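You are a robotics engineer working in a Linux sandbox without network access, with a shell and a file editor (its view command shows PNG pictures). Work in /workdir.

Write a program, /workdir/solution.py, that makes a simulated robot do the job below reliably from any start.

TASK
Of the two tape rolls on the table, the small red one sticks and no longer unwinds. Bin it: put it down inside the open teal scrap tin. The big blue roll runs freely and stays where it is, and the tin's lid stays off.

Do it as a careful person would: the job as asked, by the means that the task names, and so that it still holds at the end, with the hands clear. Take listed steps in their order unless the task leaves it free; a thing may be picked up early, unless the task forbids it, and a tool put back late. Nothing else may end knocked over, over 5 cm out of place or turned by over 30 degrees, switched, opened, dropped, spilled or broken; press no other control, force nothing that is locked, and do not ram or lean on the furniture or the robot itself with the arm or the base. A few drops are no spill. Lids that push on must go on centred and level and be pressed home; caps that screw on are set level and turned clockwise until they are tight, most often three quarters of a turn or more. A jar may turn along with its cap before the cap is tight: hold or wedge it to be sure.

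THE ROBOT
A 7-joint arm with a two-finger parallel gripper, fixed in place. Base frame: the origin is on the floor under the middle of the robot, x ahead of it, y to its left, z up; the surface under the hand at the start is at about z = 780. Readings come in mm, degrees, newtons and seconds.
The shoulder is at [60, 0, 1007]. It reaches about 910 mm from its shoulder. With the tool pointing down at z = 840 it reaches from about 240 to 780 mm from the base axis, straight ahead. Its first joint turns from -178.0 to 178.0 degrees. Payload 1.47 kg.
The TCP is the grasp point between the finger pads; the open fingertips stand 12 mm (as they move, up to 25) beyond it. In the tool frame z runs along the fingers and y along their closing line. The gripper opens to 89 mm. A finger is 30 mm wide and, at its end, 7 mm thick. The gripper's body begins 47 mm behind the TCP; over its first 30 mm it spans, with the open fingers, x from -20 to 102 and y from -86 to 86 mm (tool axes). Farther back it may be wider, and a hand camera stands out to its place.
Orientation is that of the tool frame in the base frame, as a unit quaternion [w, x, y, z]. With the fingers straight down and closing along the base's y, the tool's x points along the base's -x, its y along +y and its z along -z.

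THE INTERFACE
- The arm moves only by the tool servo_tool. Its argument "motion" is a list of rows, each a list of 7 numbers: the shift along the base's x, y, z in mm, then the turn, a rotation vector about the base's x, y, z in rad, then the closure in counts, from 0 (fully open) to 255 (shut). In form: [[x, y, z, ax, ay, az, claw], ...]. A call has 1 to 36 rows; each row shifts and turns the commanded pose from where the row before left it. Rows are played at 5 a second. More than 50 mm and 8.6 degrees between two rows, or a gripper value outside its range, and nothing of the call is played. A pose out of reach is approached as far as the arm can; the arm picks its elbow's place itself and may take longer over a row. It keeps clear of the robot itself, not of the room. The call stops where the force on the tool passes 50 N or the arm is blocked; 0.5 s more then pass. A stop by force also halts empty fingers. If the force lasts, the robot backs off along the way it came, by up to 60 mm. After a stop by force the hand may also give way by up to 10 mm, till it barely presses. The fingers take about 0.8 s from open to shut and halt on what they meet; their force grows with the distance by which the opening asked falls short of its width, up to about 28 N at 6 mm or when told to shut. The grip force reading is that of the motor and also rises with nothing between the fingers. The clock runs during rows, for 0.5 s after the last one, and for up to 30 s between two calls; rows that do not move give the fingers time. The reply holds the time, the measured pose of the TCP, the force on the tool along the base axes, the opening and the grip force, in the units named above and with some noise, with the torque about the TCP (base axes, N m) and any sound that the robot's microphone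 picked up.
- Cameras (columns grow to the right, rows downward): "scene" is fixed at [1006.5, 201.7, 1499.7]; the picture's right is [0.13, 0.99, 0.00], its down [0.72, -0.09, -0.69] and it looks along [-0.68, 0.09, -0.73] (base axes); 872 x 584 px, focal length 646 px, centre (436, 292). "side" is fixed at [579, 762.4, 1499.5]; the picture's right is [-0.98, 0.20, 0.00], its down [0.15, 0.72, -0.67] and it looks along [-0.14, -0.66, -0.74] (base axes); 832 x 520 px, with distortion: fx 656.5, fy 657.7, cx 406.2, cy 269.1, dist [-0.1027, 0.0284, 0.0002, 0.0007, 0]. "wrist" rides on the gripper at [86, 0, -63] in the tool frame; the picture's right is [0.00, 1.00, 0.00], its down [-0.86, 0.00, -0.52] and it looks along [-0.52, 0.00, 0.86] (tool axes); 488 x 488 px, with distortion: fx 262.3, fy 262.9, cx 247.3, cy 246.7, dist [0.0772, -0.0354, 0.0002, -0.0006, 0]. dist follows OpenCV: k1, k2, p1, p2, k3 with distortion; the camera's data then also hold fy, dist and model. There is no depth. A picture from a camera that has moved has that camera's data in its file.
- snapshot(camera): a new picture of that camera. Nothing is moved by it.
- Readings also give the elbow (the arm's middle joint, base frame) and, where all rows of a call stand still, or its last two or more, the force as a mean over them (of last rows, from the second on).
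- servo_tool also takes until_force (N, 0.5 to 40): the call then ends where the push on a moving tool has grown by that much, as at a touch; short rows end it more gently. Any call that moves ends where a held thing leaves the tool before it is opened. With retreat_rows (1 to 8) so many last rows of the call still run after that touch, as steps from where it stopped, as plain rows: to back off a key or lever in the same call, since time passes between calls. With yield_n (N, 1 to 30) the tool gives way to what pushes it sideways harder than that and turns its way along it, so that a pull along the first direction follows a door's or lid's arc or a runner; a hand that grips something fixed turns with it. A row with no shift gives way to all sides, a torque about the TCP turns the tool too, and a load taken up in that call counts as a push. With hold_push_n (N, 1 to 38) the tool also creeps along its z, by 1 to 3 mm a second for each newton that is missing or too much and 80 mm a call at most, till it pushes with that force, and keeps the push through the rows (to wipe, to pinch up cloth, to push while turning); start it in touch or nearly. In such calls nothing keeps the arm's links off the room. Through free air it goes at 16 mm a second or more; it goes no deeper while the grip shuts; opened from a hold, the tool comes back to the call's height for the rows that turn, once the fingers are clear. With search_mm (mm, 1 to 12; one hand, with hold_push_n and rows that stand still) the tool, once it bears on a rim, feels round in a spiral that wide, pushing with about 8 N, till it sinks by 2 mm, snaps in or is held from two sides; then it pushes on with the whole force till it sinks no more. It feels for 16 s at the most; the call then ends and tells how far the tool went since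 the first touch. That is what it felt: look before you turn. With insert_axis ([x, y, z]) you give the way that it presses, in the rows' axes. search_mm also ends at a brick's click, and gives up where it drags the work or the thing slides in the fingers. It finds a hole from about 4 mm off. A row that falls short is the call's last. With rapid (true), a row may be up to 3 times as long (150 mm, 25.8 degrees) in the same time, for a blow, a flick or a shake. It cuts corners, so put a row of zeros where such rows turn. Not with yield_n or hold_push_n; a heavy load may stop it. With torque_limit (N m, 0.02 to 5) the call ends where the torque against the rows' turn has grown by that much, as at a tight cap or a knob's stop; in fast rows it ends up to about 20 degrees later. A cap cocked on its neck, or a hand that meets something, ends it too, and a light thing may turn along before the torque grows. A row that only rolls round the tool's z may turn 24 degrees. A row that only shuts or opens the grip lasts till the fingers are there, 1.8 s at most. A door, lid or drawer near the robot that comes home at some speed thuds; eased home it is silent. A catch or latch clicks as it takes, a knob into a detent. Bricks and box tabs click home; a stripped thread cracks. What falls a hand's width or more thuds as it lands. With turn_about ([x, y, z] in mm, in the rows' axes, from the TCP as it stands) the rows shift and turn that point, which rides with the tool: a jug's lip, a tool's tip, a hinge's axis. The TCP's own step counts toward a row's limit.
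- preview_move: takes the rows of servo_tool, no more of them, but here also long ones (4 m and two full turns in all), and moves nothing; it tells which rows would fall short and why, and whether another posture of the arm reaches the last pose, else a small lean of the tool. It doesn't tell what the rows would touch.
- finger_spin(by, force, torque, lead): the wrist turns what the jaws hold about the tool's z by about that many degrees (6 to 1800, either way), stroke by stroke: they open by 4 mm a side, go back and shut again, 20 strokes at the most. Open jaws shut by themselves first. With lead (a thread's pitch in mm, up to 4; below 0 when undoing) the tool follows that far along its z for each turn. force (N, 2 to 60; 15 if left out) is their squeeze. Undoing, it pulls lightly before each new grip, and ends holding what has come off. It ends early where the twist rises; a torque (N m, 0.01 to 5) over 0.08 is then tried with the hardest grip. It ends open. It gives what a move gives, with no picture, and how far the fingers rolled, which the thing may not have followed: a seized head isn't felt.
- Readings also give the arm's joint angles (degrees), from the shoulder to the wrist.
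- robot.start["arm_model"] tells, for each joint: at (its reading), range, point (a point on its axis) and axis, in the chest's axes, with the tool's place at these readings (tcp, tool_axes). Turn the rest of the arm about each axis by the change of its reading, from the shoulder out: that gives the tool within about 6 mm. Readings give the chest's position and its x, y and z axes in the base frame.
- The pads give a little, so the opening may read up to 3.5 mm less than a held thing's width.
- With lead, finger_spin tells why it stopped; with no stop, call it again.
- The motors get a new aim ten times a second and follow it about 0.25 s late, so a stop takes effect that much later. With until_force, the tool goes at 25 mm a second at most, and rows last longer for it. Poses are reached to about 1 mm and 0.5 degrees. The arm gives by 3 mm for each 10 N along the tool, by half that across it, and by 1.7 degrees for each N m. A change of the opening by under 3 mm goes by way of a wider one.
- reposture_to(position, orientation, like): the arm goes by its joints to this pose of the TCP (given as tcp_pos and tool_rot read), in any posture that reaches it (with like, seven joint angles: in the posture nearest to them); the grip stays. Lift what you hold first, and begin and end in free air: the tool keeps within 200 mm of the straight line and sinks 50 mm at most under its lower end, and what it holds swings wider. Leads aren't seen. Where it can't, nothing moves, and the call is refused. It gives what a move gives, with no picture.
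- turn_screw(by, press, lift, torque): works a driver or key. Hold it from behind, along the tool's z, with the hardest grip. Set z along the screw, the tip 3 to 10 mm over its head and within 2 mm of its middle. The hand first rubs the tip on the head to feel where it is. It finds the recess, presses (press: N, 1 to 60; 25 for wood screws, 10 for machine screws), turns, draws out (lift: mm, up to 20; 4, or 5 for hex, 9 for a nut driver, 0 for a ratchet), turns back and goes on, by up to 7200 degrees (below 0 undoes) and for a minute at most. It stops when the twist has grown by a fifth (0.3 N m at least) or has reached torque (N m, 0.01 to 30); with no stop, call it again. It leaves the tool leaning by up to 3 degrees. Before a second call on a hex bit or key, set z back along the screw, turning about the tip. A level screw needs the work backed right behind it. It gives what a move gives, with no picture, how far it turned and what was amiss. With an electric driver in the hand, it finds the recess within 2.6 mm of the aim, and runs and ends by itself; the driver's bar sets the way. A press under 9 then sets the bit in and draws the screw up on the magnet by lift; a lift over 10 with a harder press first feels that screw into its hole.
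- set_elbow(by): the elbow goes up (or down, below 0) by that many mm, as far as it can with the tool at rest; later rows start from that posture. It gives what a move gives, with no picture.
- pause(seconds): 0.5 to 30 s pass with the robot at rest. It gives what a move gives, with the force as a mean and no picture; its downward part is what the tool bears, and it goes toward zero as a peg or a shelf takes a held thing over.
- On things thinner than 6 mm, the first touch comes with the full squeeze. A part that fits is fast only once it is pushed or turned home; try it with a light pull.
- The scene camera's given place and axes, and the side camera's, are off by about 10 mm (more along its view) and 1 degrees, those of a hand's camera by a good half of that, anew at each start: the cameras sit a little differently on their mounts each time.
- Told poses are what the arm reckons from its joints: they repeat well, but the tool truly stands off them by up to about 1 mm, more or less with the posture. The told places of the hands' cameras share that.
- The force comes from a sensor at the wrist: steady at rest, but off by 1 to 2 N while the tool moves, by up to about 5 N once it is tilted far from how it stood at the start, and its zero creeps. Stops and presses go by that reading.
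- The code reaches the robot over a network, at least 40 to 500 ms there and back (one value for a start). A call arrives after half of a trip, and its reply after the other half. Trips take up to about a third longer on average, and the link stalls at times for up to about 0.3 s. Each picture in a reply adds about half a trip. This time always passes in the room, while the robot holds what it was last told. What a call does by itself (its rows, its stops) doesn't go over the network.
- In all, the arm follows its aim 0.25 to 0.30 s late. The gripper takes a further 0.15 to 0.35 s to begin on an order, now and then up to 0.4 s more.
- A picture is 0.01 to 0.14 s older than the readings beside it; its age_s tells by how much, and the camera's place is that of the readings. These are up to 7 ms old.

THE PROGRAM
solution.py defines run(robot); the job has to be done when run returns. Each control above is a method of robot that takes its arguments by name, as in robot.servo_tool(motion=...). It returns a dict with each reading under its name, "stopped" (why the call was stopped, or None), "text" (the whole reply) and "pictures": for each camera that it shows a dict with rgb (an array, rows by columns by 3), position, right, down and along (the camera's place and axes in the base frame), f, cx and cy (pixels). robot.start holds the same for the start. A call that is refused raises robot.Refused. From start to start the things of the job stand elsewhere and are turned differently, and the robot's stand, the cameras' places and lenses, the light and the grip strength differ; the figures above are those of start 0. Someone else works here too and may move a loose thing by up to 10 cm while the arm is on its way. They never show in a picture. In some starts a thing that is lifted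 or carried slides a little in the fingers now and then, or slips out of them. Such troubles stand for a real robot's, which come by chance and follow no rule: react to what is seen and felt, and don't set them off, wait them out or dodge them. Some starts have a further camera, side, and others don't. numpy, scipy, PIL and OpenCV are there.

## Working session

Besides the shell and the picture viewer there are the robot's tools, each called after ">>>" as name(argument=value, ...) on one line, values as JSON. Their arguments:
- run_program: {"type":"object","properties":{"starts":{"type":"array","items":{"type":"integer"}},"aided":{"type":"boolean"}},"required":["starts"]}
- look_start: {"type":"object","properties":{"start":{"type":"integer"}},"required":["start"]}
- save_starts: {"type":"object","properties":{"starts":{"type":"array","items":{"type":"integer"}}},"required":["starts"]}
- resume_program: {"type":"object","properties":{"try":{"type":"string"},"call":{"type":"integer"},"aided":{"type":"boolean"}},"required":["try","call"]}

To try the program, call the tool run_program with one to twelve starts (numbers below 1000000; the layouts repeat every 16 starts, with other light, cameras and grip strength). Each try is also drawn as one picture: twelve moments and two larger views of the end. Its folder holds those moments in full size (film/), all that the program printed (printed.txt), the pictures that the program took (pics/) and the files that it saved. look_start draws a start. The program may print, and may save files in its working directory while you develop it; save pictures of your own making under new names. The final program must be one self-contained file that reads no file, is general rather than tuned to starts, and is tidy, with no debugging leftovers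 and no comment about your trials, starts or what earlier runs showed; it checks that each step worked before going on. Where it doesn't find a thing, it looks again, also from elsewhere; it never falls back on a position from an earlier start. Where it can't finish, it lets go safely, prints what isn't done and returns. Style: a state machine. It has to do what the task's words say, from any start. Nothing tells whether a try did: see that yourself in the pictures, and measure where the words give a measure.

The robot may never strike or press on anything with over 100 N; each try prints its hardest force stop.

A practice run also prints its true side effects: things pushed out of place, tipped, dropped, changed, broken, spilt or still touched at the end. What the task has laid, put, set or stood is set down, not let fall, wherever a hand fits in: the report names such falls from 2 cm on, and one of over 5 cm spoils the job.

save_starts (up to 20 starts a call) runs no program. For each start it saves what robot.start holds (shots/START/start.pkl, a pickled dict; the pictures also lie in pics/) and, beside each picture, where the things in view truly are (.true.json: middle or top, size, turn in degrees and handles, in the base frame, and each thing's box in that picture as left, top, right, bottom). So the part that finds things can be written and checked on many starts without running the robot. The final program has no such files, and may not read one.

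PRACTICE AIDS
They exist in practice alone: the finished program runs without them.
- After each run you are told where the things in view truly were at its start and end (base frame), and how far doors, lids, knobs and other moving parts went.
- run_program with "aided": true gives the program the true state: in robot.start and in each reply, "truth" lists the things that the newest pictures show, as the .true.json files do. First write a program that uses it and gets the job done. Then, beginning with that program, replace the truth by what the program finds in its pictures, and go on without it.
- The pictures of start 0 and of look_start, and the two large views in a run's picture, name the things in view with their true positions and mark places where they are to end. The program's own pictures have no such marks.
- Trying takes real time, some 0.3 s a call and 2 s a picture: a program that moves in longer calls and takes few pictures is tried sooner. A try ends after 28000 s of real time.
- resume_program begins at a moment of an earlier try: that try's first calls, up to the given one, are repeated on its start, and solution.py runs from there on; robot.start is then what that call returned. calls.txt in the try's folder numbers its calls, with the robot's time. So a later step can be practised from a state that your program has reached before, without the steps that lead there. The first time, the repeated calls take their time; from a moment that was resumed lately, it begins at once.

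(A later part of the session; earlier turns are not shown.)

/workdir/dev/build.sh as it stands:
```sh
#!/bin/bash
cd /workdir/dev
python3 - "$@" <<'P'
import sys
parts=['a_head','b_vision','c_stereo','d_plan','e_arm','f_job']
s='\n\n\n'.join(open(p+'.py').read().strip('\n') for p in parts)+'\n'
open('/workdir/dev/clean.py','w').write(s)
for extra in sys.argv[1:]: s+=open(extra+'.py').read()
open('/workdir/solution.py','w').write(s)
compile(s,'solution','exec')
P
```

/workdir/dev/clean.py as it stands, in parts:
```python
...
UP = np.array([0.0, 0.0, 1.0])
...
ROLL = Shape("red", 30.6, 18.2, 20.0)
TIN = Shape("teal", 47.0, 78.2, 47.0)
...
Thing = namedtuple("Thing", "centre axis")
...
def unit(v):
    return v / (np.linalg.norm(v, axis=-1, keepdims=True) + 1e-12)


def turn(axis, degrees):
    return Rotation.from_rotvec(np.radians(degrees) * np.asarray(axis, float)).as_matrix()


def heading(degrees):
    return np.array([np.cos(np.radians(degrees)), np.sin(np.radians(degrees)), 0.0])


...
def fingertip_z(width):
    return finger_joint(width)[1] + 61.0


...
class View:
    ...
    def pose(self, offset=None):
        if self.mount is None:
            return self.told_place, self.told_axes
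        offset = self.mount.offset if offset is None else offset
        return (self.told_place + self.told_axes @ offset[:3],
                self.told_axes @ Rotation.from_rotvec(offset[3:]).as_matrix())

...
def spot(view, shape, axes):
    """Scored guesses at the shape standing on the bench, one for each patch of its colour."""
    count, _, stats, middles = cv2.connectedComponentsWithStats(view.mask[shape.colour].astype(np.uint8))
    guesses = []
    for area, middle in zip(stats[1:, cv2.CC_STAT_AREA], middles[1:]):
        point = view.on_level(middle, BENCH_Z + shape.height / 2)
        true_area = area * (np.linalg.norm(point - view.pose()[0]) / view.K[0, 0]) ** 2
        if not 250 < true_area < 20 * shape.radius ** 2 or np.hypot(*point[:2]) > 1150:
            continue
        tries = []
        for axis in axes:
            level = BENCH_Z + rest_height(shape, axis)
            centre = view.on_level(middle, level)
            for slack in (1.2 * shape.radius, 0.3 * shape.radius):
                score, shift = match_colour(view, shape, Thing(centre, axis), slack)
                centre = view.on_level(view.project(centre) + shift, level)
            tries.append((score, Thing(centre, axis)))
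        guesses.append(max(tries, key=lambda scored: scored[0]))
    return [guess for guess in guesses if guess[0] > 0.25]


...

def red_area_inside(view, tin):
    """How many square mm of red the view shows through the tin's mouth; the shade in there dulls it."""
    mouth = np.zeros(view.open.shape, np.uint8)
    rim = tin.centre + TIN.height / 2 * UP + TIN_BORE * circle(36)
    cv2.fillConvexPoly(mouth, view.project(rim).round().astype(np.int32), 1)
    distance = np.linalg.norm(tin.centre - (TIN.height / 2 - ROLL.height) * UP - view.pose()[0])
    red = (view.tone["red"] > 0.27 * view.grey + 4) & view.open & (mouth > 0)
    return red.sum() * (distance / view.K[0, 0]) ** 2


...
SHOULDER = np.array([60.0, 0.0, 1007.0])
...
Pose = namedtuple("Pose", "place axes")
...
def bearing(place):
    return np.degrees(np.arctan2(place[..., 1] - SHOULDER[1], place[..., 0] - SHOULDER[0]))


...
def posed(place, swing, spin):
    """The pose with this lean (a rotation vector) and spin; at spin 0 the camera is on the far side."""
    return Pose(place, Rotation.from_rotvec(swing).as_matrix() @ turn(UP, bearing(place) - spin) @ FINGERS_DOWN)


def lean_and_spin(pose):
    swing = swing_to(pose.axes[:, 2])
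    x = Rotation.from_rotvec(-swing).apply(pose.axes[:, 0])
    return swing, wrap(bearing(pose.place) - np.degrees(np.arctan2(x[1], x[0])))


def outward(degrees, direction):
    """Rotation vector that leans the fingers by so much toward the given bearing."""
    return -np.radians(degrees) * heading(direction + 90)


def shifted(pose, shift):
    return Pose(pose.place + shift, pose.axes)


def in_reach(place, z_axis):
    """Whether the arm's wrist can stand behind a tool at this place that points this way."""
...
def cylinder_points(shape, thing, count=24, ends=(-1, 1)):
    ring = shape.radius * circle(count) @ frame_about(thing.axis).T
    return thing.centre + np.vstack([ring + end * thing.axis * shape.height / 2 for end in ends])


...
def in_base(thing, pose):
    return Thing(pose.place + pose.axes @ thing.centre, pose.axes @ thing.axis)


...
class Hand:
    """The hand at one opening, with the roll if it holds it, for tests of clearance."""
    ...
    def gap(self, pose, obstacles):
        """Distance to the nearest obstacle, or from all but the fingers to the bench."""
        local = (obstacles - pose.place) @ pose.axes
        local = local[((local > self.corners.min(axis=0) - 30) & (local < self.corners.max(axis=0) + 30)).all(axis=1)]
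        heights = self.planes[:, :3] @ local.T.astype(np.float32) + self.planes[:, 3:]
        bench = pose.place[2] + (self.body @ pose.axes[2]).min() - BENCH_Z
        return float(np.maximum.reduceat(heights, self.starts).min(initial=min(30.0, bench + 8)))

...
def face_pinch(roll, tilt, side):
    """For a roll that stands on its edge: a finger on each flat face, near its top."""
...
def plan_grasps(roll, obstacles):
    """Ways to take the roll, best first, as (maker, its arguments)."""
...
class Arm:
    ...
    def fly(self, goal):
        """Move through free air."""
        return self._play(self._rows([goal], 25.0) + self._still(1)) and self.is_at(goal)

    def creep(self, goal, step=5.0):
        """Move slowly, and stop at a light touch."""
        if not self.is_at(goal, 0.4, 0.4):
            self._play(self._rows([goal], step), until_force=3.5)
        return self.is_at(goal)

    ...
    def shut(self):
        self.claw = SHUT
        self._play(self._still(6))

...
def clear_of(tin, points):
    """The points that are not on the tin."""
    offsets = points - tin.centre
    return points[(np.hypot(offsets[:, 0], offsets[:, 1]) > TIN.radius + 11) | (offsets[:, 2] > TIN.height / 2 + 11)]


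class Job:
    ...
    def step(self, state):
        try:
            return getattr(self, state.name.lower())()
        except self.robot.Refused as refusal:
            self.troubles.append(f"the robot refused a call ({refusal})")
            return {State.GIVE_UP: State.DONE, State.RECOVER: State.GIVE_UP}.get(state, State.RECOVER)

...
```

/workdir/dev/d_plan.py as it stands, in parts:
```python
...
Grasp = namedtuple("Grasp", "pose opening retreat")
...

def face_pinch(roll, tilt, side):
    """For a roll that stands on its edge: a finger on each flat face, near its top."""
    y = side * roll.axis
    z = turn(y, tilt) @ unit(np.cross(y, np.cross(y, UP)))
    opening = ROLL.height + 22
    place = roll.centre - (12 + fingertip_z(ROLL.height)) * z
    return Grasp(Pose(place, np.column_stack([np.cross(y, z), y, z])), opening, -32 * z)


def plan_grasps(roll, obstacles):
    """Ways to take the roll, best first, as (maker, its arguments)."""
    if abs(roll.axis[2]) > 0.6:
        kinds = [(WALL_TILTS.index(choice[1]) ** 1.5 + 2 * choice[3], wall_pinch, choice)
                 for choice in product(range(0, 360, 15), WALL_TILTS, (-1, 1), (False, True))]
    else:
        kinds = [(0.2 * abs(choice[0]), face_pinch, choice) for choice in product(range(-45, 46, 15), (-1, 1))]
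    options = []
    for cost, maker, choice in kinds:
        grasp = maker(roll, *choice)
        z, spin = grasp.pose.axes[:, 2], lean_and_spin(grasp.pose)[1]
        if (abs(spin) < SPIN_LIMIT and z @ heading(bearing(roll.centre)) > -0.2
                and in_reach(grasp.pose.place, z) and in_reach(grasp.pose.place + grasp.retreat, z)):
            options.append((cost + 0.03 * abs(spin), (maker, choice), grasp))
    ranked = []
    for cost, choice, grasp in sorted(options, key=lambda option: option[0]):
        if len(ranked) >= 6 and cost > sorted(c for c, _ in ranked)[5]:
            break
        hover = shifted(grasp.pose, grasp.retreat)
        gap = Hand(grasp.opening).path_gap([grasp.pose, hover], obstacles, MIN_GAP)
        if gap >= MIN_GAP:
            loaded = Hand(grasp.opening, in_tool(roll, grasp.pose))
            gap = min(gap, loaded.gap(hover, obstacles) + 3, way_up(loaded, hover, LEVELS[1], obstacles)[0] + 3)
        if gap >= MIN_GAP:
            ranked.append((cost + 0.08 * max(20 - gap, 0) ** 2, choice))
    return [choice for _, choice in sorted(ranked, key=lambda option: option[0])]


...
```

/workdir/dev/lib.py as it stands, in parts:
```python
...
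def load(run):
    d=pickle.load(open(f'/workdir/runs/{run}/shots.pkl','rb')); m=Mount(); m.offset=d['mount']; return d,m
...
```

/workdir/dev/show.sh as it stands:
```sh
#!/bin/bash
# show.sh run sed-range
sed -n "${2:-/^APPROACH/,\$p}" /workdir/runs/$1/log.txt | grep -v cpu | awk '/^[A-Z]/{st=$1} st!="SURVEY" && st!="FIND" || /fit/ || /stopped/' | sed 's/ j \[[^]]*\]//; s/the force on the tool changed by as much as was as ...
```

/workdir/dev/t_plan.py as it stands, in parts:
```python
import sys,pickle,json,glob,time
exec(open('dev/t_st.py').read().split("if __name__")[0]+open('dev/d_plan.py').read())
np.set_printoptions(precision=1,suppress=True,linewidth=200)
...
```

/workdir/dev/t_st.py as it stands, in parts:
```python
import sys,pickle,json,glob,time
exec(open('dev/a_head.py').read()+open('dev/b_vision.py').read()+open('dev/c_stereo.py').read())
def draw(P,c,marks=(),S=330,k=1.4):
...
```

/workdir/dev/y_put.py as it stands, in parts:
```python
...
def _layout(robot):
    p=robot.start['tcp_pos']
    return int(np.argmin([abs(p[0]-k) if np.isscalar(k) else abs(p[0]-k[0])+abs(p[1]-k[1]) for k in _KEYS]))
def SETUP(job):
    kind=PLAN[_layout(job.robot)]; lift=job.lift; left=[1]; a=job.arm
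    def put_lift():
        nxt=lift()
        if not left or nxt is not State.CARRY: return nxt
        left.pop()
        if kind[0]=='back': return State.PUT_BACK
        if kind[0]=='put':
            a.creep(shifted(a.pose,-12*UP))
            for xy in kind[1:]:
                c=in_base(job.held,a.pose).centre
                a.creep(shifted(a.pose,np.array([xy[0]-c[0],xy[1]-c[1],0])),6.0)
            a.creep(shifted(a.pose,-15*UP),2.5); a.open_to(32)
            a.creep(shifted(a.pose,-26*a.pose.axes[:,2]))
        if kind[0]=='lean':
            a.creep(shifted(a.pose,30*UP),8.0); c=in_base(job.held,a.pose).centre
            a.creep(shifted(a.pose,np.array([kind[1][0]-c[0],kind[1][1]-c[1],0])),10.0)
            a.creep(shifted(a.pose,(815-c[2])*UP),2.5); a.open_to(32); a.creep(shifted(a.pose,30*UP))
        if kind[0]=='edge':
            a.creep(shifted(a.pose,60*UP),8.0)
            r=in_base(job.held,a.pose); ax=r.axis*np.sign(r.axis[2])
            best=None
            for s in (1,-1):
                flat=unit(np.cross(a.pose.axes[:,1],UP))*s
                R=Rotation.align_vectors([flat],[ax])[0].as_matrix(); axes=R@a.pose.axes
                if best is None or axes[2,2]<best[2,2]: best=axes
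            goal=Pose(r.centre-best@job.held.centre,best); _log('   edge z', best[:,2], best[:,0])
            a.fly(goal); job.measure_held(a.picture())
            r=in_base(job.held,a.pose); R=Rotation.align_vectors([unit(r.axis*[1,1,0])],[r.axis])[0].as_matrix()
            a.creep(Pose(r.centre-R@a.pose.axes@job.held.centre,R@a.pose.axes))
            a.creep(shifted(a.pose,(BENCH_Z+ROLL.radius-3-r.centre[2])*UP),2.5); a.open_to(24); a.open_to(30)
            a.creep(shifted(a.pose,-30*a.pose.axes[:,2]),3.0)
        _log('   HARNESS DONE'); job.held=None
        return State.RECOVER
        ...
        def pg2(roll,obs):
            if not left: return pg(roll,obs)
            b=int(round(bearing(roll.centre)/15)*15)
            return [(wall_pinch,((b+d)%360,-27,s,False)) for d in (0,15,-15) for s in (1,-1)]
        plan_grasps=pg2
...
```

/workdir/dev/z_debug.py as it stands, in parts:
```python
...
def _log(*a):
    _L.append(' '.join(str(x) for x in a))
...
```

```bash
cd /workdir/dev; python3 - <<'E'
s=open('y_put.py').read()
old=s[s.index("            r=in_base(job.held,a.pose); ax=r.axis"):s.index("            a.fly(goal); job.measure_held")]
s=s.replace(old,"""            r=in_base(job.held,a.pose)
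            best=posed(r.centre,outward(63,bearing(r.centre)),0).axes
            goal=Pose(r.centre-best@job.held.centre,best); _log('   edge', best@job.held.axis)
""")
s=s.replace("a.creep(shifted(a.pose,60*UP),8.0)","a.creep(shifted(a.pose,90*UP),8.0)")
s=s.replace("for d in (0,15,-15) for s in (1,-1)]","for d in (135,-135,120,-120,105,-105) for s in (1,-1)]")
s=s[:s.index('PLAN={')]+"PLAN={0:('edge',),6:('edge',),10:('edge',),4:('edge',)}\n"
open('y_put.py','w').write(s)
E
./build.sh z_debug y_put
```

```text
(no output)
```

>>> run_program(starts=[0,6,10,4], aided=true)

```text
start 0: the program ran to its end; ended at 209 s after 91 calls; force stops 0; side effects: none; picture: runs/021_start0/film.png
truly, at the start (base frame, mm): insulating tape middle [664.0, 233.0, 789.0], turned -130.0 degrees; scrap tin middle [511.0, 398.0, 820.0], turned 98.0 degrees; lid middle [396.0, 566.0, 802.0], turned -45.0 degrees
truly, at the end (base frame, mm): insulating tape middle [501.0, 398.0, 793.0], turned 133.0 degrees; scrap tin middle [511.0, 398.0, 820.0], turned 98.0 degrees; lid middle [396.0, 566.0, 802.0], turned -45.0 degrees
truly, parts that move: pusher back button slides from 0 (shut) to 5 (open) mm: -0 at the start, -0 to -0 on the way, -0 at the end; stack press button slides from 0 (shut) to 5 (open) mm: -0 at the start, -0 to -0 on the way, -0 at the end; cell call button slides from 0 (shut) to 5 (open) mm: -0 at the start, -0 to -0 on the way, -0 at the end; clamp switch turns from -45 (shut) to 45 (open) degrees: -45 at the start, -45 to -45 on the way, -45 at the end; middle cupboard right door turns from 0 (shut) to 110 (open) degrees: 0 at the start, 0 to 0 on the way, 0 at the end
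Done: the red roll lies in the tin.
find surv find surv appr pinc lift reco veri find surv appr pinc lift carr aim lowe rele veri (30, 35, -1, False) lean 15 spin 75 roll [-7.9 -3.3 16.5] slope 33 low -0.5

start 6: the program ran to its end; ended at 229 s after 115 calls; force stops 0; side effects: none; picture: runs/021_start6/film.png
truly, at the start (base frame, mm): insulating tape middle [723.0, 279.0, 789.0], turned -174.0 degrees; scrap tin middle [584.0, 355.0, 820.0], turned -123.0 degrees
truly, at the end (base frame, mm): insulating tape middle [721.0, 278.0, 810.0], turned 108.0 degrees; scrap tin middle [567.0, 361.0, 820.0], turned -133.0 degrees; masking tape middle [871.0, 147.0, 792.0], turned -45.0 degrees; pusher back button middle [947.0, 340.0, 832.0], slid to -0.0 (shut 0.0, open 5.0)
truly, parts that move: pusher back button slides from 0 (shut) to 5 (open) mm: -0 at the start, -0 to -0 on the way, -0 at the end; stack press button slides from 0 (shut) to 5 (open) mm: -0 at the start, -0 to -0 on the way, -0 at the end; cell call button slides from 0 (shut) to 5 (open) mm: -0 at the start, -0 to -0 on the way, -0 at the end; clamp switch turns from -45 (shut) to 45 (open) degrees: -45 at the start, -45 to -45 on the way, -45 at the end; middle cupboard right door turns from 0 (shut) to 110 (open) degrees: 0 at the start, 0 to 0 on the way, 0 at the end
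Not done: the red roll is not seen in the tin; the hand found no free way to the roll.
find surv find surv appr pinc lift reco veri find surv appr reco veri find surv appr reco veri find surv appr reco veri find surv appr give

start 10: the program ran to its end; ended at 215 s after 90 calls; force stops 0; side effects: none; picture: runs/021_start10/film.png
truly, at the start (base frame, mm): insulating tape middle [633.0, 297.0, 789.0], turned -136.0 degrees; scrap tin middle [591.0, 470.0, 820.0], turned 42.0 degrees
truly, at the end (base frame, mm): insulating tape middle [583.0, 464.0, 793.0], turned 53.0 degrees; scrap tin middle [591.0, 470.0, 820.0], turned 42.0 degrees; lid middle [396.0, 566.0, 802.0], turned -45.0 degrees; masking tape middle [706.0, 126.0, 792.0], turned -45.0 degrees
truly, parts that move: pusher back button slides from 0 (shut) to 5 (open) mm: -0 at the start, -0 to -0 on the way, -0 at the end; stack press button slides from 0 (shut) to 5 (open) mm: -0 at the start, -0 to -0 on the way, -0 at the end; cell call button slides from 0 (shut) to 5 (open) mm: -0 at the start, -0 to -0 on the way, -0 at the end; clamp switch turns from -45 (shut) to 45 (open) degrees: -45 at the start, -45 to -45 on the way, -45 at the end; middle cupboard right door turns from 0 (shut) to 110 (open) degrees: 0 at the start, 0 to 0 on the way, 0 at the end; stack pusher slides from 90 (shut) to -500 (open) mm: 0 at the start, 0 to 0 on the way, 0 at the end
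Done: the red roll lies in the tin.
find surv find surv appr pinc lift reco veri find surv appr pinc lift carr aim lowe rele veri (30, 35, -1, False) lean 15 spin 16 roll [ 0.  -8.5 17.2] slope 27 low 4.8

start 4: the program ran to its end; ended at 201 s after 90 calls; force stops 0; side effects: none; picture: runs/021_start4/film.png
truly, at the start (base frame, mm): insulating tape middle [724.0, 156.0, 789.0], turned -161.0 degrees; scrap tin middle [616.0, 429.0, 820.0], turned 37.0 degrees
truly, at the end (base frame, mm): insulating tape middle [626.0, 425.0, 815.0], turned 173.0 degrees; scrap tin middle [616.0, 429.0, 820.0], turned 37.0 degrees; lid middle [431.0, 601.0, 802.0], turned -45.0 degrees; masking tape middle [846.0, 267.0, 792.0], turned -45.0 degrees
truly, parts that move: pusher back button slides from 0 (shut) to 5 (open) mm: -0 at the start, -0 to -0 on the way, -0 at the end; stack press button slides from 0 (shut) to 5 (open) mm: -0 at the start, -0 to -0 on the way, -0 at the end; cell call button slides from 0 (shut) to 5 (open) mm: -0 at the start, -0 to -0 on the way, -0 at the end; clamp switch turns from -45 (shut) to 45 (open) degrees: -45 at the start, -45 to -45 on the way, -45 at the end; middle cupboard right door turns from 0 (shut) to 110 (open) degrees: 0 at the start, 0 to 0 on the way, 0 at the end; main switch turns from -90 (shut) to 0 (open) degrees: 0 at the start, 0 to 0 on the way, 0 at the end
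Done: the red roll lies in the tin.
find surv find surv appr pinc lift reco veri find surv appr pinc lift carr aim lowe rele veri (0, 1) lean 5 spin -135 roll [ 0.  0. 22.] slope 90 low 1.0
```

```bash
cd /workdir/dev; for r in 021_start6 021_start4; do echo == $r; ./show.sh $r '/^LIFT/,$p' | cut -c1-170 | head -64; done; for r in 021_start0 021_start10; do echo == $r; ./show.sh $r '/^LIFT/,$p' | cut -c1-170 | head -22; done
```

```text
== 021_start6
LIFT
  #33 servo 5 G t 67.2 [711.0, 260.7, 836.4] F [0.1, 0.0, -0.4] w 18.4 28.2  
  #34  [('insul', [721.0, 280.0, 809.0], 2), ('scrap', [584.0, 355.0, 820.0], 0)]
  #35 servo 12 G t 71.7 [710.6, 260.3, 926.3] F [0.1, -0.1, -0.6] w 18.4 28.1  
   edge [-0.9 -0.4 -0. ]
  #36 servo 28 - t 77.9 [686.5, 290.7, 902.6] F [0.2, -0.2, -0.3] w 18.4 28.1  
  #37  [('insul', [720.0, 281.0, 898.0], 92), ('scrap', [584.0, 355.0, 820.0], 0)]
  #38 servo 2 G t 80.2 [686.6, 290.2, 903.3] F [0.2, 0.0, -0.5] w 18.4 28.4  
  #39 servo 36 G t 88.3 [687.3, 290.8, 816.5] F [0.3, -0.1, 0.6] w 18.4 28.4 stopped in row 36: TOUCH
  #40 servo 5 - t 90.4 [686.4, 290.8, 816.3] F [0.2, -0.6, -0.2] w 24.5 0.0  
  #41 servo 5 - t 92.5 [686.5, 290.7, 816.3] F [0.4, -0.6, 0.2] w 30.4 0.0  
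  #42 servo 11 G t 95.3 [662.6, 280.4, 831.5] F [0.3, -0.5, -0.2] w 30.4 0.1  
   HARNESS DONE
RECOVER
  #43 servo 19 G t 103.4 [662.5, 280.7, 1016.1] F [0.2, -0.1, 0.1] w 30.4 0.1  
  #44 servo 5 - t 105.9 [662.5, 280.7, 1016.1] F [0.1, -0.3, -0.1] w 88.7 0.0  
VERIFY
  #45 servo 5 - t 107.6 [662.5, 280.7, 1016.1] F [0.1, -0.2, -0.1] w 88.7 0.0  
  #46 servo 9 - t 110.0 [464.1, 274.1, 1024.5] F [0.3, -0.1, 0.1] w 88.7 0.1  
  #47  [('insul', [721.0, 278.0, 810.0], 90), ('scrap', [567.0, 361.0, 820.0], 0)]
   fit teal [566.9 361.1 819.1] d [-16.7   5.4  -0. ] ax [  0   0 100] sh [96] 
   red area 0
   fit red [721.3 278.5 808.5] d [ 1.8 -0.4 -1.2] ax [95 31 -1] sh [ 99  89  69  90 100] 
   fit red [721.1 278.4 808.9] d [ 2.2 -0.8 -1.7] ax [95 31 -1] sh [100  89  69  90 100] [-0.3 -4.  -2.8 -0.5 -0.  -0.1]
APPROACH
   choice wall_pinch (165, -27, -1, False)
RECOVER
  #62 servo 5 - t 136.9 [612.6, 233.9, 1026.7] F [0.0, 0.0, -0.3] w 88.7 0.2  
VERIFY
  #63 servo 5 - t 138.6 [612.6, 233.9, 1026.7] F [0.1, 0.0, -0.1] w 88.7 0.1  
  #64 servo 8 - t 140.8 [449.3, 277.7, 1025.8] F [0.2, -0.1, -0.2] w 88.7 0.1  
  #65  [('insul', [721.0, 278.0, 810.0], 90), ('scrap', [567.0, 361.0, 820.0], 0)]
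   fit teal [566.6 361.  819.1] d [-0.3 -0.2  0. ] ax [  0   0 100] sh [95] 
   red area 0
   fit red [721.2 278.5 809. ] d [ 2.5 -0.5 -2.1] ax [95 31 -1] sh [100  85  69  92 100] 
   fit red [721.  278.4 809.3] d [ 2.2 -0.6 -1.3] ax [95 31 -1] sh [100  85  69  92 100] [-0.5 -3.9 -3.  -0.5  0.  -0.2]
APPROACH
   choice wall_pinch (165, -27, -1, False)
RECOVER
  #80 servo 5 - t 167.3 [612.8, 233.8, 1027.2] F [0.0, -0.3, -0.5] w 88.7 0.0  
VERIFY
  #81 servo 5 - t 169.0 [612.8, 233.8, 1027.2] F [-0.3, 0.0, -0.2] w 88.7 0.1  
  #82 servo 8 - t 171.3 [448.6, 277.3, 1024.7] F [0.2, -0.1, -0.3] w 88.7 0.0  
  #83  [('insul', [721.0, 278.0, 810.0], 90), ('scrap', [567.0, 361.0, 820.0], 0)]
   fit teal [566.5 361.1 819.2] d [-0.1  0.1  0. ] ax [  0   0 100] sh [96] 
   red area 0
   fit red [720.9 278.5 809.2] d [ 2.6 -0.4 -2.3] ax [95 31 -1] sh [100  87  71  93 100] 
   fit red [720.8 278.4 809.4] d [ 1.6 -0.5 -1.2] ax [95 31 -1] sh [100  87  71  93 100] [-0.7 -3.8 -3.3 -0.5  0.1 -0.2]
APPROACH
   choice wall_pinch (165, -27, -1, False)
RECOVER
  #98 servo 5 - t 198.8 [613.4, 232.9, 1026.8] F [0.1, -0.1, -0.1] w 88.7 0.0  
VERIFY
  #99 servo 5 - t 200.5 [613.4, 232.9, 1026.8] F [0.1, -0.1, -0.3] w 88.7 0.0  
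  #100 servo 8 - t 202.8 [448.5, 278.0, 1024.8] F [-0.2, -0.1, -0.2] w 88.7 0.0  
  #101  [('insul', [721.0, 278.0, 810.0], 90), ('scrap', [567.0, 361.0, 820.0], 0)]
   fit teal [566.4 361.  819.2] d [-0.1 -0.   0. ] ax [  0   0 100] sh [95] 
   red area 0
   fit red [720.9 278.5 809. ] d [ 2.4 -0.5 -2.1] ax [95 31 -2] sh [100  87  70  88  99] 
   fit red [720.7 278.4 809.3] d [ 1.7 -0.8 -1.3] ax [95 31 -2] sh [100  87  70  88 100] [-0.8 -3.7 -3.5 -0.5  0.1 -0.2]
APPROACH
   choice wall_pinch (165, -27, -1, False)
GIVE_UP
== 021_start4
LIFT
  #33 servo 5 G t 66.4 [729.2, 176.0, 837.4] F [0.1, 0.0, -0.9] w 16.7 21.5  
  #34  [('insul', [722.0, 156.0, 810.0], 2), ('scrap', [616.0, 429.0, 820.0], 0)]
  #35 servo 12 G t 70.9 [729.2, 175.9, 927.4] F [-0.3, 0.1, -0.9] w 16.7 21.1  
   edge [-1.  -0.2 -0. ]
  #36 servo 28 - t 77.2 [699.4, 127.6, 903.6] F [-0.2, 0.2, -0.5] w 16.7 21.9  
  #37  [('insul', [721.0, 156.0, 898.0], 92), ('scrap', [616.0, 429.0, 820.0], 0)]
  #38 servo 2 G t 79.2 [699.8, 127.7, 903.7] F [0.0, 0.0, -0.3] w 16.7 21.6  
  #39 servo 36 G t 87.1 [700.2, 127.6, 815.7] F [-0.1, 0.1, 2.1] w 16.7 21.5  
  #40 servo 1 G t 88.2 [700.0, 127.5, 815.7] F [0.2, 0.1, 1.7] w 16.7 21.6 stopped in row 1: TOUCH
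  #41 servo 5 - t 90.3 [699.7, 127.5, 815.2] F [-0.2, 0.2, 0.0] w 24.9 0.0  
  #42 servo 5 - t 92.3 [699.7, 127.5, 815.3] F [-0.3, 0.3, 0.2] w 30.0 0.0  
  #43 servo 11 G t 95.4 [674.6, 121.0, 829.8] F [-0.1, 0.3, -0.1] w 30.0 0.0  
   HARNESS DONE
RECOVER
  #44 servo 19 G t 103.5 [674.3, 120.9, 1016.2] F [0.0, 0.2, 0.0] w 30.0 0.0  
  #45 servo 5 - t 106.1 [674.3, 120.9, 1015.9] F [-0.2, 0.3, 0.0] w 88.7 0.1  
VERIFY
  #46 servo 5 - t 107.8 [674.3, 120.8, 1015.9] F [-0.2, 0.2, 0.0] w 88.7 0.0  
  #47 servo 13 - t 111.0 [501.5, 340.9, 1025.2] F [0.2, 0.1, -0.3] w 88.7 0.2  
  #48  [('insul', [722.0, 157.0, 810.0], 90), ('scrap', [616.0, 429.0, 820.0], 0)]
   fit teal [615.8 427.9 820.1] d [ 0.1  0.  -0.1] ax [  0   0 100] sh [94] 
   red area 0
   fit red [721.7 155.7 809.1] d [ 0.6  0.9 -0.4] ax [98 22 -1] sh [100  97  77  89 100] 
   fit red [721.5 155.7 809.4] d [ 0.9  0.6 -1.2] ax [98 22 -1] sh [100  97  77  89 100] [ 4.  -0.4  8.3  0.1  0.6 -0. ]
APPROACH
  #63 preview every row is in reach
  #64 servo 5 - t 139.2 [643.3, 139.9, 1027.3] F [-0.1, 0.1, -0.2] w 40.1 0.1  
  #65 servo 14 - t 142.7 [698.4, 149.8, 1013.8] F [0.1, 0.2, -0.2] w 40.1 0.1  
  #66 servo 14 G t 148.8 [721.7, 156.0, 878.3] F [-0.2, 0.1, -0.2] w 40.1 0.0  
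   choice face_pinch (0, 1)
PINCH
  #67  [('insul', [722.0, 157.0, 810.0], 90), ('scrap', [616.0, 429.0, 820.0], 0)]
   fit red [721.  155.6 810.2] d [-0.5 -0.1  0.8] ax [98 22 -1] sh [100  98  78  88 100 100] [ 4.  -0.4  8.1  0.   0.6 -0.1]
  #68 servo 1 G t 150.0 [721.6, 154.9, 879.5] F [0.2, 0.0, -0.3] w 40.1 0.0  
  #69 servo 13 G t 153.2 [721.9, 156.7, 846.6] F [0.1, 0.1, -0.4] w 40.1 0.1  
  #70 servo 6 - t 155.6 [721.9, 156.7, 846.7] F [0.2, 0.1, -0.4] w 19.2 22.0  
   held [-0.9 -0.9 36.5] [ -0. 100.   0.] base [721.  155.6 810.2] [95, 84, 85, 85, 85, 84, 34, 85, 85, 85, 85, 84]
LIFT
  #71 servo 7 G t 157.7 [721.5, 157.0, 879.1] F [0.0, -0.2, -0.5] w 19.2 22.2  
  #72  [('insul', [722.0, 157.0, 842.0], 90), ('scrap', [616.0, 429.0, 820.0], 0)]
   held [ 0.4  1.3 33.8] [  5. 100.  -2.] base [722.4 157.7 845.3] [53, 53, 53, 51, 71, 53, 53, 53, 51, 49, 71, 71]
CARRY
  #73 preview every row is in reach
  #74 servo 6 G t 163.4 [722.3, 156.6, 938.0] F [0.1, 0.0, -0.7] w 19.2 21.9  
  #75 servo 13 - t 166.7 [611.9, 427.4, 938.1] F [-0.3, 0.2, -0.9] w 19.2 21.7  
  #76 servo 1 G t 167.9 [614.1, 428.3, 936.1] F [0.0, 0.1, -0.7] w 19.2 22.2  
  #77 servo 1 G t 168.7 [613.2, 427.5, 934.7] F [0.2, 0.1, -0.8] w 19.2 22.2  
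   placing lean 5 spin -135 roll [ 0.  0. 22.] slope 90 low 1.0
AIM
  #78  [('insul', [617.0, 427.0, 899.0], 89), ('scrap', [616.0, 429.0, 820.0], 0)]
   fit teal [615.7 428.2 820.1] d [-0.1  0.3 -0. ] ax [  0   0 100] sh [96] 
  #79 servo 1 G t 170.5 [613.0, 428.2, 935.8] F [-0.4, 0.1, -0.6] w 19.2 21.7  
   held [ 1.6  1.9 32.4] [  6. 100.  -2.] base [614.2 429.4 903.4] [53, 53, 53, 53, 73, 53, 53, 73, 53, 53, 73, 53]
LOWER
  #80 servo 29 G t 177.3 [613.3, 428.4, 851.1] F [-0.2, -0.2, 0.5] w 19.2 21.4 stopped in row 29: TOUCH
  #81 servo 1 G t 178.2 [613.2, 428.5, 853.1] F [0.0, 0.0, -0.6] w 18.8 21.9  
RELEASE
  #82 servo 5 - t 180.6 [613.2, 428.0, 853.4] F [-0.1, -0.1, -0.3] w 25.6 0.1  
  #83 servo 3 G t 181.8 [613.2, 427.9, 857.7] F [0.1, 0.3, -0.5] w 25.6 0.0  
  #84 servo 5 - t 184.1 [613.2, 427.8, 857.6] F [0.2, 0.0, -0.6] w 32.9 0.0  
  #85 servo 16 G t 187.9 [613.3, 427.8, 936.1] F [0.3, 0.0, -0.6] w 32.9 0.0  
  #86  [('insul', [626.0, 425.0, 815.0], 90), ('scrap', [616.0, 429.0, 820.0], 0)]
   hang (0.4139642675952677, array([  9, -29]))
== 021_start0
LIFT
  #33 servo 5 G t 67.9 [669.8, 254.3, 836.6] F [0.4, 1.5, -2.1] w 16.8 28.2  
  #34  [('insul', [662.0, 234.0, 808.0], 5), ('scrap', [511.0, 398.0, 820.0], 0)]
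  #35 servo 12 G t 73.0 [670.1, 254.1, 926.5] F [0.5, 1.4, -1.8] w 0.0 20.1 stopped in row 12: the held thing left the tool; the commanded pose is now the measured one 
   edge [-0.9 -0.3 -0.1]
  #36 servo 27 - t 79.1 [643.9, 206.7, 900.9] F [1.4, 4.5, -3.8] w 0.0 20.3  
  #37  [('insul', [650.0, 265.0, 789.0], 0), ('scrap', [511.0, 398.0, 820.0], 0)]
  #38 servo 3 G t 81.6 [644.3, 207.5, 902.5] F [1.2, 4.1, -3.6] w 0.0 20.4  
  #39 servo 36 G t 89.6 [644.3, 207.7, 812.9] F [1.7, 4.3, -3.3] w 0.0 20.0  
  #40 servo 1 G t 90.5 [644.2, 207.4, 809.9] F [1.1, 4.1, -3.5] w 0.0 20.0  
  #41 servo 5 - t 92.8 [644.3, 207.5, 810.0] F [1.5, 4.1, -3.5] w 24.1 0.0  
  #42 servo 5 - t 94.9 [644.3, 207.5, 810.0] F [1.6, 4.2, -3.5] w 29.9 0.0  
  #43 servo 10 G t 97.6 [620.2, 198.8, 826.3] F [1.7, 3.9, -3.4] w 29.9 0.0  
   HARNESS DONE
RECOVER
  #44 servo 19 G t 106.0 [620.5, 198.1, 1015.9] F [1.4, 3.9, -3.7] w 29.9 0.0  
  #45 servo 5 - t 108.5 [620.5, 198.1, 1015.9] F [1.3, 3.9, -3.7] w 88.7 0.1  
VERIFY
  #46 servo 5 - t 110.2 [620.6, 198.1, 1015.8] F [1.3, 4.0, -3.6] w 88.7 0.0  
  #47 servo 11 - t 113.7 [404.0, 303.2, 1025.3] F [1.2, 1.7, -1.6] w 88.7 0.1  
  #48  [('insul', [649.0, 270.0, 789.0], 0), ('scrap', [511.0, 398.0, 820.0], 0)]
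   fit teal [510.9 399.  817.9] d [-1.1 -0.7  0. ] ax [  0   0 100] sh [95] 
== 021_start10
LIFT
  #34 servo 5 G t 74.0 [634.2, 319.2, 838.2] F [-1.1, 0.9, 0.7] w 16.3 28.2  
  #35  [('insul', [629.0, 298.0, 808.0], 8), ('scrap', [591.0, 470.0, 820.0], 0)]
  #36 servo 12 G t 79.0 [634.4, 319.1, 928.1] F [-1.3, 0.8, 0.9] w 16.3 28.0  
   edge [-0.9 -0.4 -0.1]
  #37 servo 28 - t 85.5 [612.9, 267.3, 898.0] F [-1.7, 0.6, 2.0] w 16.3 28.4  
  #38  [('insul', [629.0, 301.0, 896.0], 97), ('scrap', [591.0, 470.0, 820.0], 0)]
  #39 servo 10 G t 89.6 [614.6, 269.2, 905.2] F [-0.9, 0.8, 1.6] w 16.1 27.8  
  #40 servo 35 G t 97.4 [614.7, 268.8, 821.0] F [-1.2, 0.4, 1.8] w 16.1 28.1  
  #41 servo 5 - t 99.7 [614.8, 268.7, 821.0] F [-1.1, 0.4, 2.3] w 23.9 0.1  
  #42 servo 5 - t 102.0 [614.8, 268.7, 821.0] F [-1.3, 0.4, 2.0] w 29.9 0.0  
  #43 servo 10 G t 104.8 [594.0, 257.6, 839.8] F [-1.2, 0.5, 1.9] w 29.9 0.0  
   HARNESS DONE
RECOVER
  #44 servo 18 G t 112.9 [594.1, 257.3, 1018.5] F [-1.4, 0.7, 2.1] w 29.9 0.0  
  #45 servo 5 - t 115.5 [594.2, 257.4, 1018.3] F [-1.2, 0.5, 1.9] w 88.3 0.1  
VERIFY
  #46 servo 5 - t 117.3 [594.2, 257.4, 1018.3] F [-1.2, 0.5, 1.9] w 88.3 0.0  
  #47 servo 8 - t 119.8 [484.3, 375.7, 1025.6] F [-0.3, 0.4, 1.2] w 88.3 0.1  
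  #48  [('insul', [651.0, 300.0, 789.0], 0), ('scrap', [591.0, 470.0, 820.0], 0)]
   fit teal [590.8 469.7 820.2] d [-0.9 -0.6 -0. ] ax [  0   0 100] sh [95] 
   red area 0
```

View /workdir/runs/021_start6/film.png

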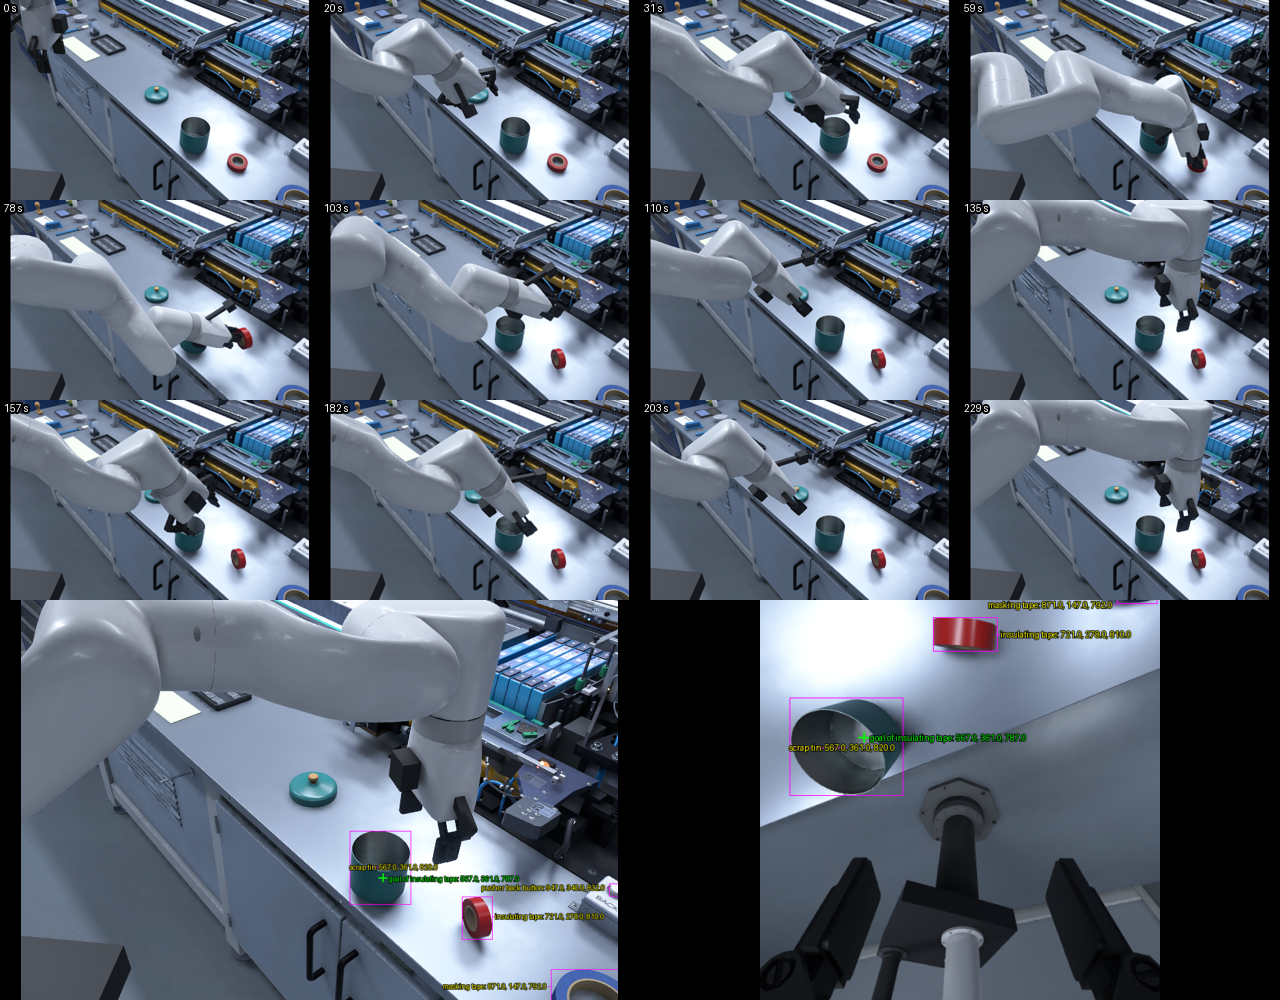

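```bash
cd /workdir/dev; cat > t_edge.py <<'E'
import pickle,sys
exec(open('clean.py').read())
d=pickle.load(open('../runs/021_start6/shots.pkl','rb'))
tin=Thing(np.array([566.5,361,819.]),UP)
obs=np.vstack([clear_of(tin,np.vstack(list(d['clouds'].values()))),cylinder_points(TIN,tin,72,(-0.5,0,0.5,1))])
roll=Thing(np.array([720.8,278.4,809.4]),unit(np.array([.95,.31,-.02])))
print('near pts',(np.linalg.norm(obs-roll.centre,axis=1)<60).sum())
import inspect
n=len(inspect.signature(face_pinch).parameters)-1
for ch in product(range(-45,46,45),(-1,1),*([(0,-15,15)] if n==3 else [])):
    g=face_pinch(roll,*ch); z=g.pose.axes[:,2]
    print(ch,in_reach(g.pose.place,z),in_reach(g.pose.place+g.retreat,z),round(lean_and_spin(g.pose)[1]),round(Hand(g.opening).gap(g.pose,obs),1))
print(plan_grasps(roll,obs))
for r in (650,700,750,800,850):
    print(r,[len(plan_grasps(Thing(SHOULDER*[1,1,0]+r*heading(20)+810*UP,heading(20+a)),np.zeros((0,3)))) for a in (0,20,45,70,90)])
E
python3 t_edge.py
```

```text
near pts 0
(-45, -1) False False 93 22.3
(-45, 1) False False -84 21.7
(0, -1) False False 95 30.0
(0, 1) False False -85 30.0
(45, -1) False False 96 21.7
(45, 1) False False -87 30.0
[]
650 [6, 6, 6, 4, 4]
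700 [6, 6, 6, 4, 4]
750 [0, 4, 6, 3, 3]
800 [0, 0, 4, 2, 2]
850 [0, 0, 0, 1, 1]
```

```bash
cd /workdir/dev; python3 - <<'E'
s=open('d_plan.py').read()
old=s[s.index("def face_pinch"):s.index("def plan_grasps")]
new='''def face_pinch(roll, tilt, side, lean):
    """For a roll that stands on its edge: a finger on each flat face, near its top.

    A lean across the faces adds reach; the roll tips with it as the fingers shut.
    """
    y = side * roll.axis
    z = turn(y, tilt) @ unit(np.cross(y, np.cross(y, UP)))
    axes = np.column_stack([np.cross(y, z), y, z]) @ turn([1, 0, 0], lean)
    place = roll.centre - 21 * z - (fingertip_z(ROLL.height) - 9) * axes[:, 2]
    return Grasp(Pose(place, axes), ROLL.height + 22, -32 * z)


'''
s=s.replace(old,new)
s=s.replace("""        kinds = [(0.2 * abs(choice[0]), face_pinch, choice) for choice in product(range(-45, 46, 15), (-1, 1))]
""","""        kinds = [(0.2 * abs(choice[0]) + abs(choice[2]), face_pinch, choice)
                 for choice in product(range(-45, 46, 15), (-1, 1), range(-24, 25, 8))]
""")
open('d_plan.py','w').write(s)
s=open('y_put.py').read()
s=s[:s.index('PLAN={')]+"PLAN={1:('edge',),6:('edge',),15:('edge',),7:('edge',)}\n"
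s=s.replace("best=posed(r.centre,outward(63,bearing(r.centre)),0).axes","best=posed(r.centre,outward(63,bearing(r.centre)+YAW),-YAW).axes").replace("def SETUP(job):\n","def SETUP(job):\n    YAW={6:15}.get(_layout(job.robot),0)\n")
open('y_put.py','w').write(s)
E
./build.sh z_debug y_put; python3 t_edge.py | tail -6 | cut -c1-400
```

```text
[(<function face_pinch at 0x7f1245b20540>, (0, 1, -8)), (<function face_pinch at 0x7f1245b20540>, (0, -1, 8)), (<function face_pinch at 0x7f1245b20540>, (15, 1, -8)), (<function face_pinch at 0x7f1245b20540>, (-15, 1, -8)), (<function face_pinch at 0x7f1245b20540>, (15, -1, 8)), (<function face_pinch at 0x7f1245b20540>, (-15, -1, 8))]
650 [6, 6, 6, 6, 6]
700 [6, 6, 6, 6, 6]
750 [6, 6, 6, 6, 7]
800 [6, 6, 6, 6, 6]
850 [0, 2, 6, 6, 7]
```

>>> run_program(starts=[1,6,17,22], aided=true)

```text
start 1: the program ran to its end; ended at 201 s after 94 calls; force stops 0; side effects: none; picture: runs/022_start1/film.png
truly, at the start (base frame, mm): insulating tape middle [722.0, 339.0, 789.0], turned -160.0 degrees; scrap tin middle [695.0, 503.0, 820.0], turned -52.0 degrees
truly, at the end (base frame, mm): insulating tape middle [688.0, 505.0, 814.0], turned -127.0 degrees; scrap tin middle [695.0, 503.0, 820.0], turned -52.0 degrees; lid middle [396.0, 566.0, 802.0], turned -45.0 degrees; pusher back button middle [912.0, 304.0, 832.0], slid to -0.0 (shut 0.0, open 5.0); stack press button middle [951.0, 266.0, 832.0], slid to -0.0 (shut 0.0, open 5.0)
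truly, parts that move: pusher back button slides from 0 (shut) to 5 (open) mm: -0 at the start, -0 to -0 on the way, -0 at the end; stack press button slides from 0 (shut) to 5 (open) mm: -0 at the start, -0 to -0 on the way, -0 at the end; cell call button slides from 0 (shut) to 5 (open) mm: -0 at the start, -0 to -0 on the way, -0 at the end; clamp switch turns from -45 (shut) to 45 (open) degrees: -45 at the start, -45 to -45 on the way, -45 at the end; middle cupboard right door turns from 0 (shut) to 110 (open) degrees: 0 at the start, 0 to 0 on the way, 0 at the end; stack pusher slides from 90 (shut) to -500 (open) mm: 0 at the start, 0 to 0 on the way, 0 at the end
Done: the red roll lies in the tin.
find surv find surv appr pinc lift reco veri find surv appr pinc lift carr aim carr aim lowe rele veri (0, -1, 16) lean 27 spin -15 roll [-3.3  7.9 23.6] slope 84 low 3.1

start 6: the program ran to its end; ended at 200 s after 90 calls; force stops 0; side effects: none; picture: runs/022_start6/film.png
truly, at the start (base frame, mm): insulating tape middle [723.0, 279.0, 789.0], turned -174.0 degrees; scrap tin middle [584.0, 355.0, 820.0], turned -123.0 degrees
truly, at the end (base frame, mm): insulating tape middle [578.0, 355.0, 814.0], turned -41.0 degrees; scrap tin middle [584.0, 355.0, 820.0], turned -123.0 degrees; lid middle [431.0, 601.0, 802.0], turned -45.0 degrees
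truly, parts that move: pusher back button slides from 0 (shut) to 5 (open) mm: -0 at the start, -0 to -0 on the way, -0 at the end; stack press button slides from 0 (shut) to 5 (open) mm: -0 at the start, -0 to -0 on the way, -0 at the end; cell call button slides from 0 (shut) to 5 (open) mm: -0 at the start, -0 to -0 on the way, -0 at the end; clamp switch turns from -45 (shut) to 45 (open) degrees: -45 at the start, -45 to -45 on the way, -45 at the end; middle cupboard right door turns from 0 (shut) to 110 (open) degrees: 0 at the start, 0 to 0 on the way, 0 at the end
Done: the red roll lies in the tin.
find surv find surv appr pinc lift reco veri find surv appr pinc lift carr aim lowe rele veri (30, -1, 0) lean 5 spin 75 roll [ 0.  0. 22.] slope 90 low -0.0

start 17: the program crashed; ended at 0 s after 0 calls; force stops 0; side effects: none; picture: runs/022_start17/film.png
truly, at the start (base frame, mm): insulating tape middle [722.0, 339.0, 789.0], turned -160.0 degrees; scrap tin middle [695.0, 503.0, 820.0], turned -52.0 degrees; lid middle [396.0, 566.0, 802.0], turned -45.0 degrees
truly, at the end (base frame, mm): insulating tape middle [722.0, 339.0, 789.0], turned -160.0 degrees; scrap tin middle [695.0, 503.0, 820.0], turned -52.0 degrees; lid middle [396.0, 566.0, 802.0], turned -45.0 degrees
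Traceback (most recent call last):
  File "solution.py", line 1277, in run
    if 'SETUP' in globals(): SETUP(job)
                             ~~~~~^^^^^
  File "solution.py", line 1292, in SETUP
    kind=PLAN[_layout(job.robot)]; lift=job.lift; left=[1]; a=job.arm
         ~~~~^^^^^^^^^^^^^^^^^^^^
KeyError: 3

start 22: the program crashed; ended at 0 s after 0 calls; force stops 0; side effects: none; picture: runs/022_start22/film.png
truly, at the start (base frame, mm): insulating tape middle [723.0, 279.0, 789.0], turned -174.0 degrees; scrap tin middle [584.0, 355.0, 820.0], turned -123.0 degrees
truly, at the end (base frame, mm): insulating tape middle [723.0, 279.0, 789.0], turned -174.0 degrees; scrap tin middle [584.0, 355.0, 820.0], turned -123.0 degrees
Traceback (most recent call last):
  File "solution.py", line 1277, in run
    if 'SETUP' in globals(): SETUP(job)
                             ~~~~~^^^^^
  File "solution.py", line 1292, in SETUP
    kind=PLAN[_layout(job.robot)]; lift=job.lift; left=[1]; a=job.arm
         ~~~~^^^^^^^^^^^^^^^^^^^^
KeyError: 11
```

```bash
cd /workdir; ls shots | sort -n | tr '\n' ' '; python3 - <<'E'
import pickle,glob,numpy as np
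rows=[]
for f in sorted(glob.glob('shots/*/start.pkl'),key=lambda f:int(f.split('/')[1])):
    d=pickle.load(open(f,'rb'))
    j=d['arm_model']['joints'] if 'joints' in d['arm_model'] else d['arm_model']
    rows.append((f.split('/')[1],tuple(d['chest position']),list(d['pictures'])))
import collections
print(); print(collections.Counter(str(np.round(r[1])) for r in rows)); print(collections.Counter(str(r[2]) for r in rows))
print(str(d['arm_model'])[:600])
E
cd dev; python3 - <<'E'
s=open('b_vision.py').read().replace("learnt\n\n\n\ndef red_area_inside","learnt\n\n\ndef red_area_inside")
open('b_vision.py','w').write(s)
s=open('f_job.py').read()
s=s.replace('''        except self.robot.Refused as refusal:
            self.troubles.append(f"the robot refused a call ({refusal})")
''','''        except (self.robot.Refused, ValueError) as error:
            self.troubles.append(f"the step {state.name} failed ({error})")
''')
open('f_job.py','w').write(s)
E
./build.sh; python3 -m pyflakes clean.py 2>&1 | head; python3 -m pycodestyle --max-line-length=120 clean.py 2>&1 | head; awk 'length>120' clean.py | wc -l; python3 - <<'E'
import ast,re
src=open('/workdir/dev/clean.py').read(); t=ast.parse(src)
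names=set()
for n in ast.walk(t):
    if isinstance(n,(ast.FunctionDef,ast.ClassDef)): names.add(n.name)
    if isinstance(n,ast.Import): names|={a.asname or a.name for a in n.names}
    if isinstance(n,ast.ImportFrom): names|={a.asname or a.name for a in n.names}
    if isinstance(n,ast.Name) and isinstance(n.ctx,ast.Store): names.add(n.id)
    if isinstance(n,ast.Attribute) and isinstance(n.ctx,ast.Store): names.add(n.attr)
print([n for n in sorted(names) if len(re.findall(r'\b'+n+r'\b',src))<2])
for f in ast.walk(t):
    if isinstance(f,ast.FunctionDef):
        used={n.id for n in ast.walk(f) if isinstance(n,ast.Name) and isinstance(n.ctx,ast.Load)}
        st={n.id for n in ast.walk(f) if isinstance(n,ast.Name) and isinstance(n.ctx,ast.Store)}|{a.arg for a in f.args.args}
        un=st-used-{'_','self'}
        if un: print(f.name,un)
print(src.count('\n'), re.findall(r'\n{4,}',src))
E
```

```text
0 1 2 3 4 5 6 7 8 9 10 11 12 13 14 15 
Counter({'[  -0.    0. 1007.]': 7, '[  -0.   -0. 1007.]': 4, '[   0.    0. 1007.]': 3, '[   0.   -0. 1007.]': 2})
Counter({"['scene', 'wrist', 'side']": 16})
{'at': [100.37, -53.31, -52.56, 88.44, -47.38, 120.24, -146.29], 'range': [[-175.0, 175.0], [-116.0, 118.0], [-175.0, 175.0], [-3.0, 181.0], [-175.0, 175.0], [-95.0, 178.0], [-175.0, 175.0]], 'point': [[60.0, 0.0, 0.0], [60.0, 0.0, 0.0], [102.3, -231.1, 175.1], [139.8, -204.9, 200.7], [395.9, -103.1, 418.4], [395.9, -103.1, 418.4], [459.0, -60.9, 321.4]], 'axis': [[0.0, 0.0, 1.0], [-0.9837, -0.1799, 0.0], [0.1443, -0.7888, 0.5975], [-0.6834, 0.3572, 0.6367], [0.7193, 0.4785, 0.5036], [-0.5546, 0.8321, 0.0014], [-0.0008, 0.0012, -1.0]], 'slides': [False, False, False, False, False, False, False
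python3.13: No module named pyflakes
python3.13: No module named pycodestyle
0
['aim', 'approach', 'carry', 'give_up', 'look_around', 'put_back', 'recover', 'release', 'verify']
spot {'count'}
1216 []
```

```bash
cd /workdir/dev; sed -i 's/    count, _, stats, middles = cv2.connectedComponentsWithStats(view.mask\[shape.colour\].astype(np.uint8))/    stats, middles = cv2.connectedComponentsWithStats(view.mask[shape.colour].astype(np.uint8))[2:]/' b_vision.py; ./build.sh; grep -n "connectedComponentsWithStats" ../solution.py; grep -n -i -E "truth|open\(|pickle|debug" ../solution.py; cmp clean.py ../solution.py && md5sum ../solution.py
```

```text
230:    stats, middles = cv2.connectedComponentsWithStats(view.mask[shape.colour].astype(np.uint8))[2:]
f7ee9c2eb5c82d7816ee1f3c6aed79b6  ../solution.py
```

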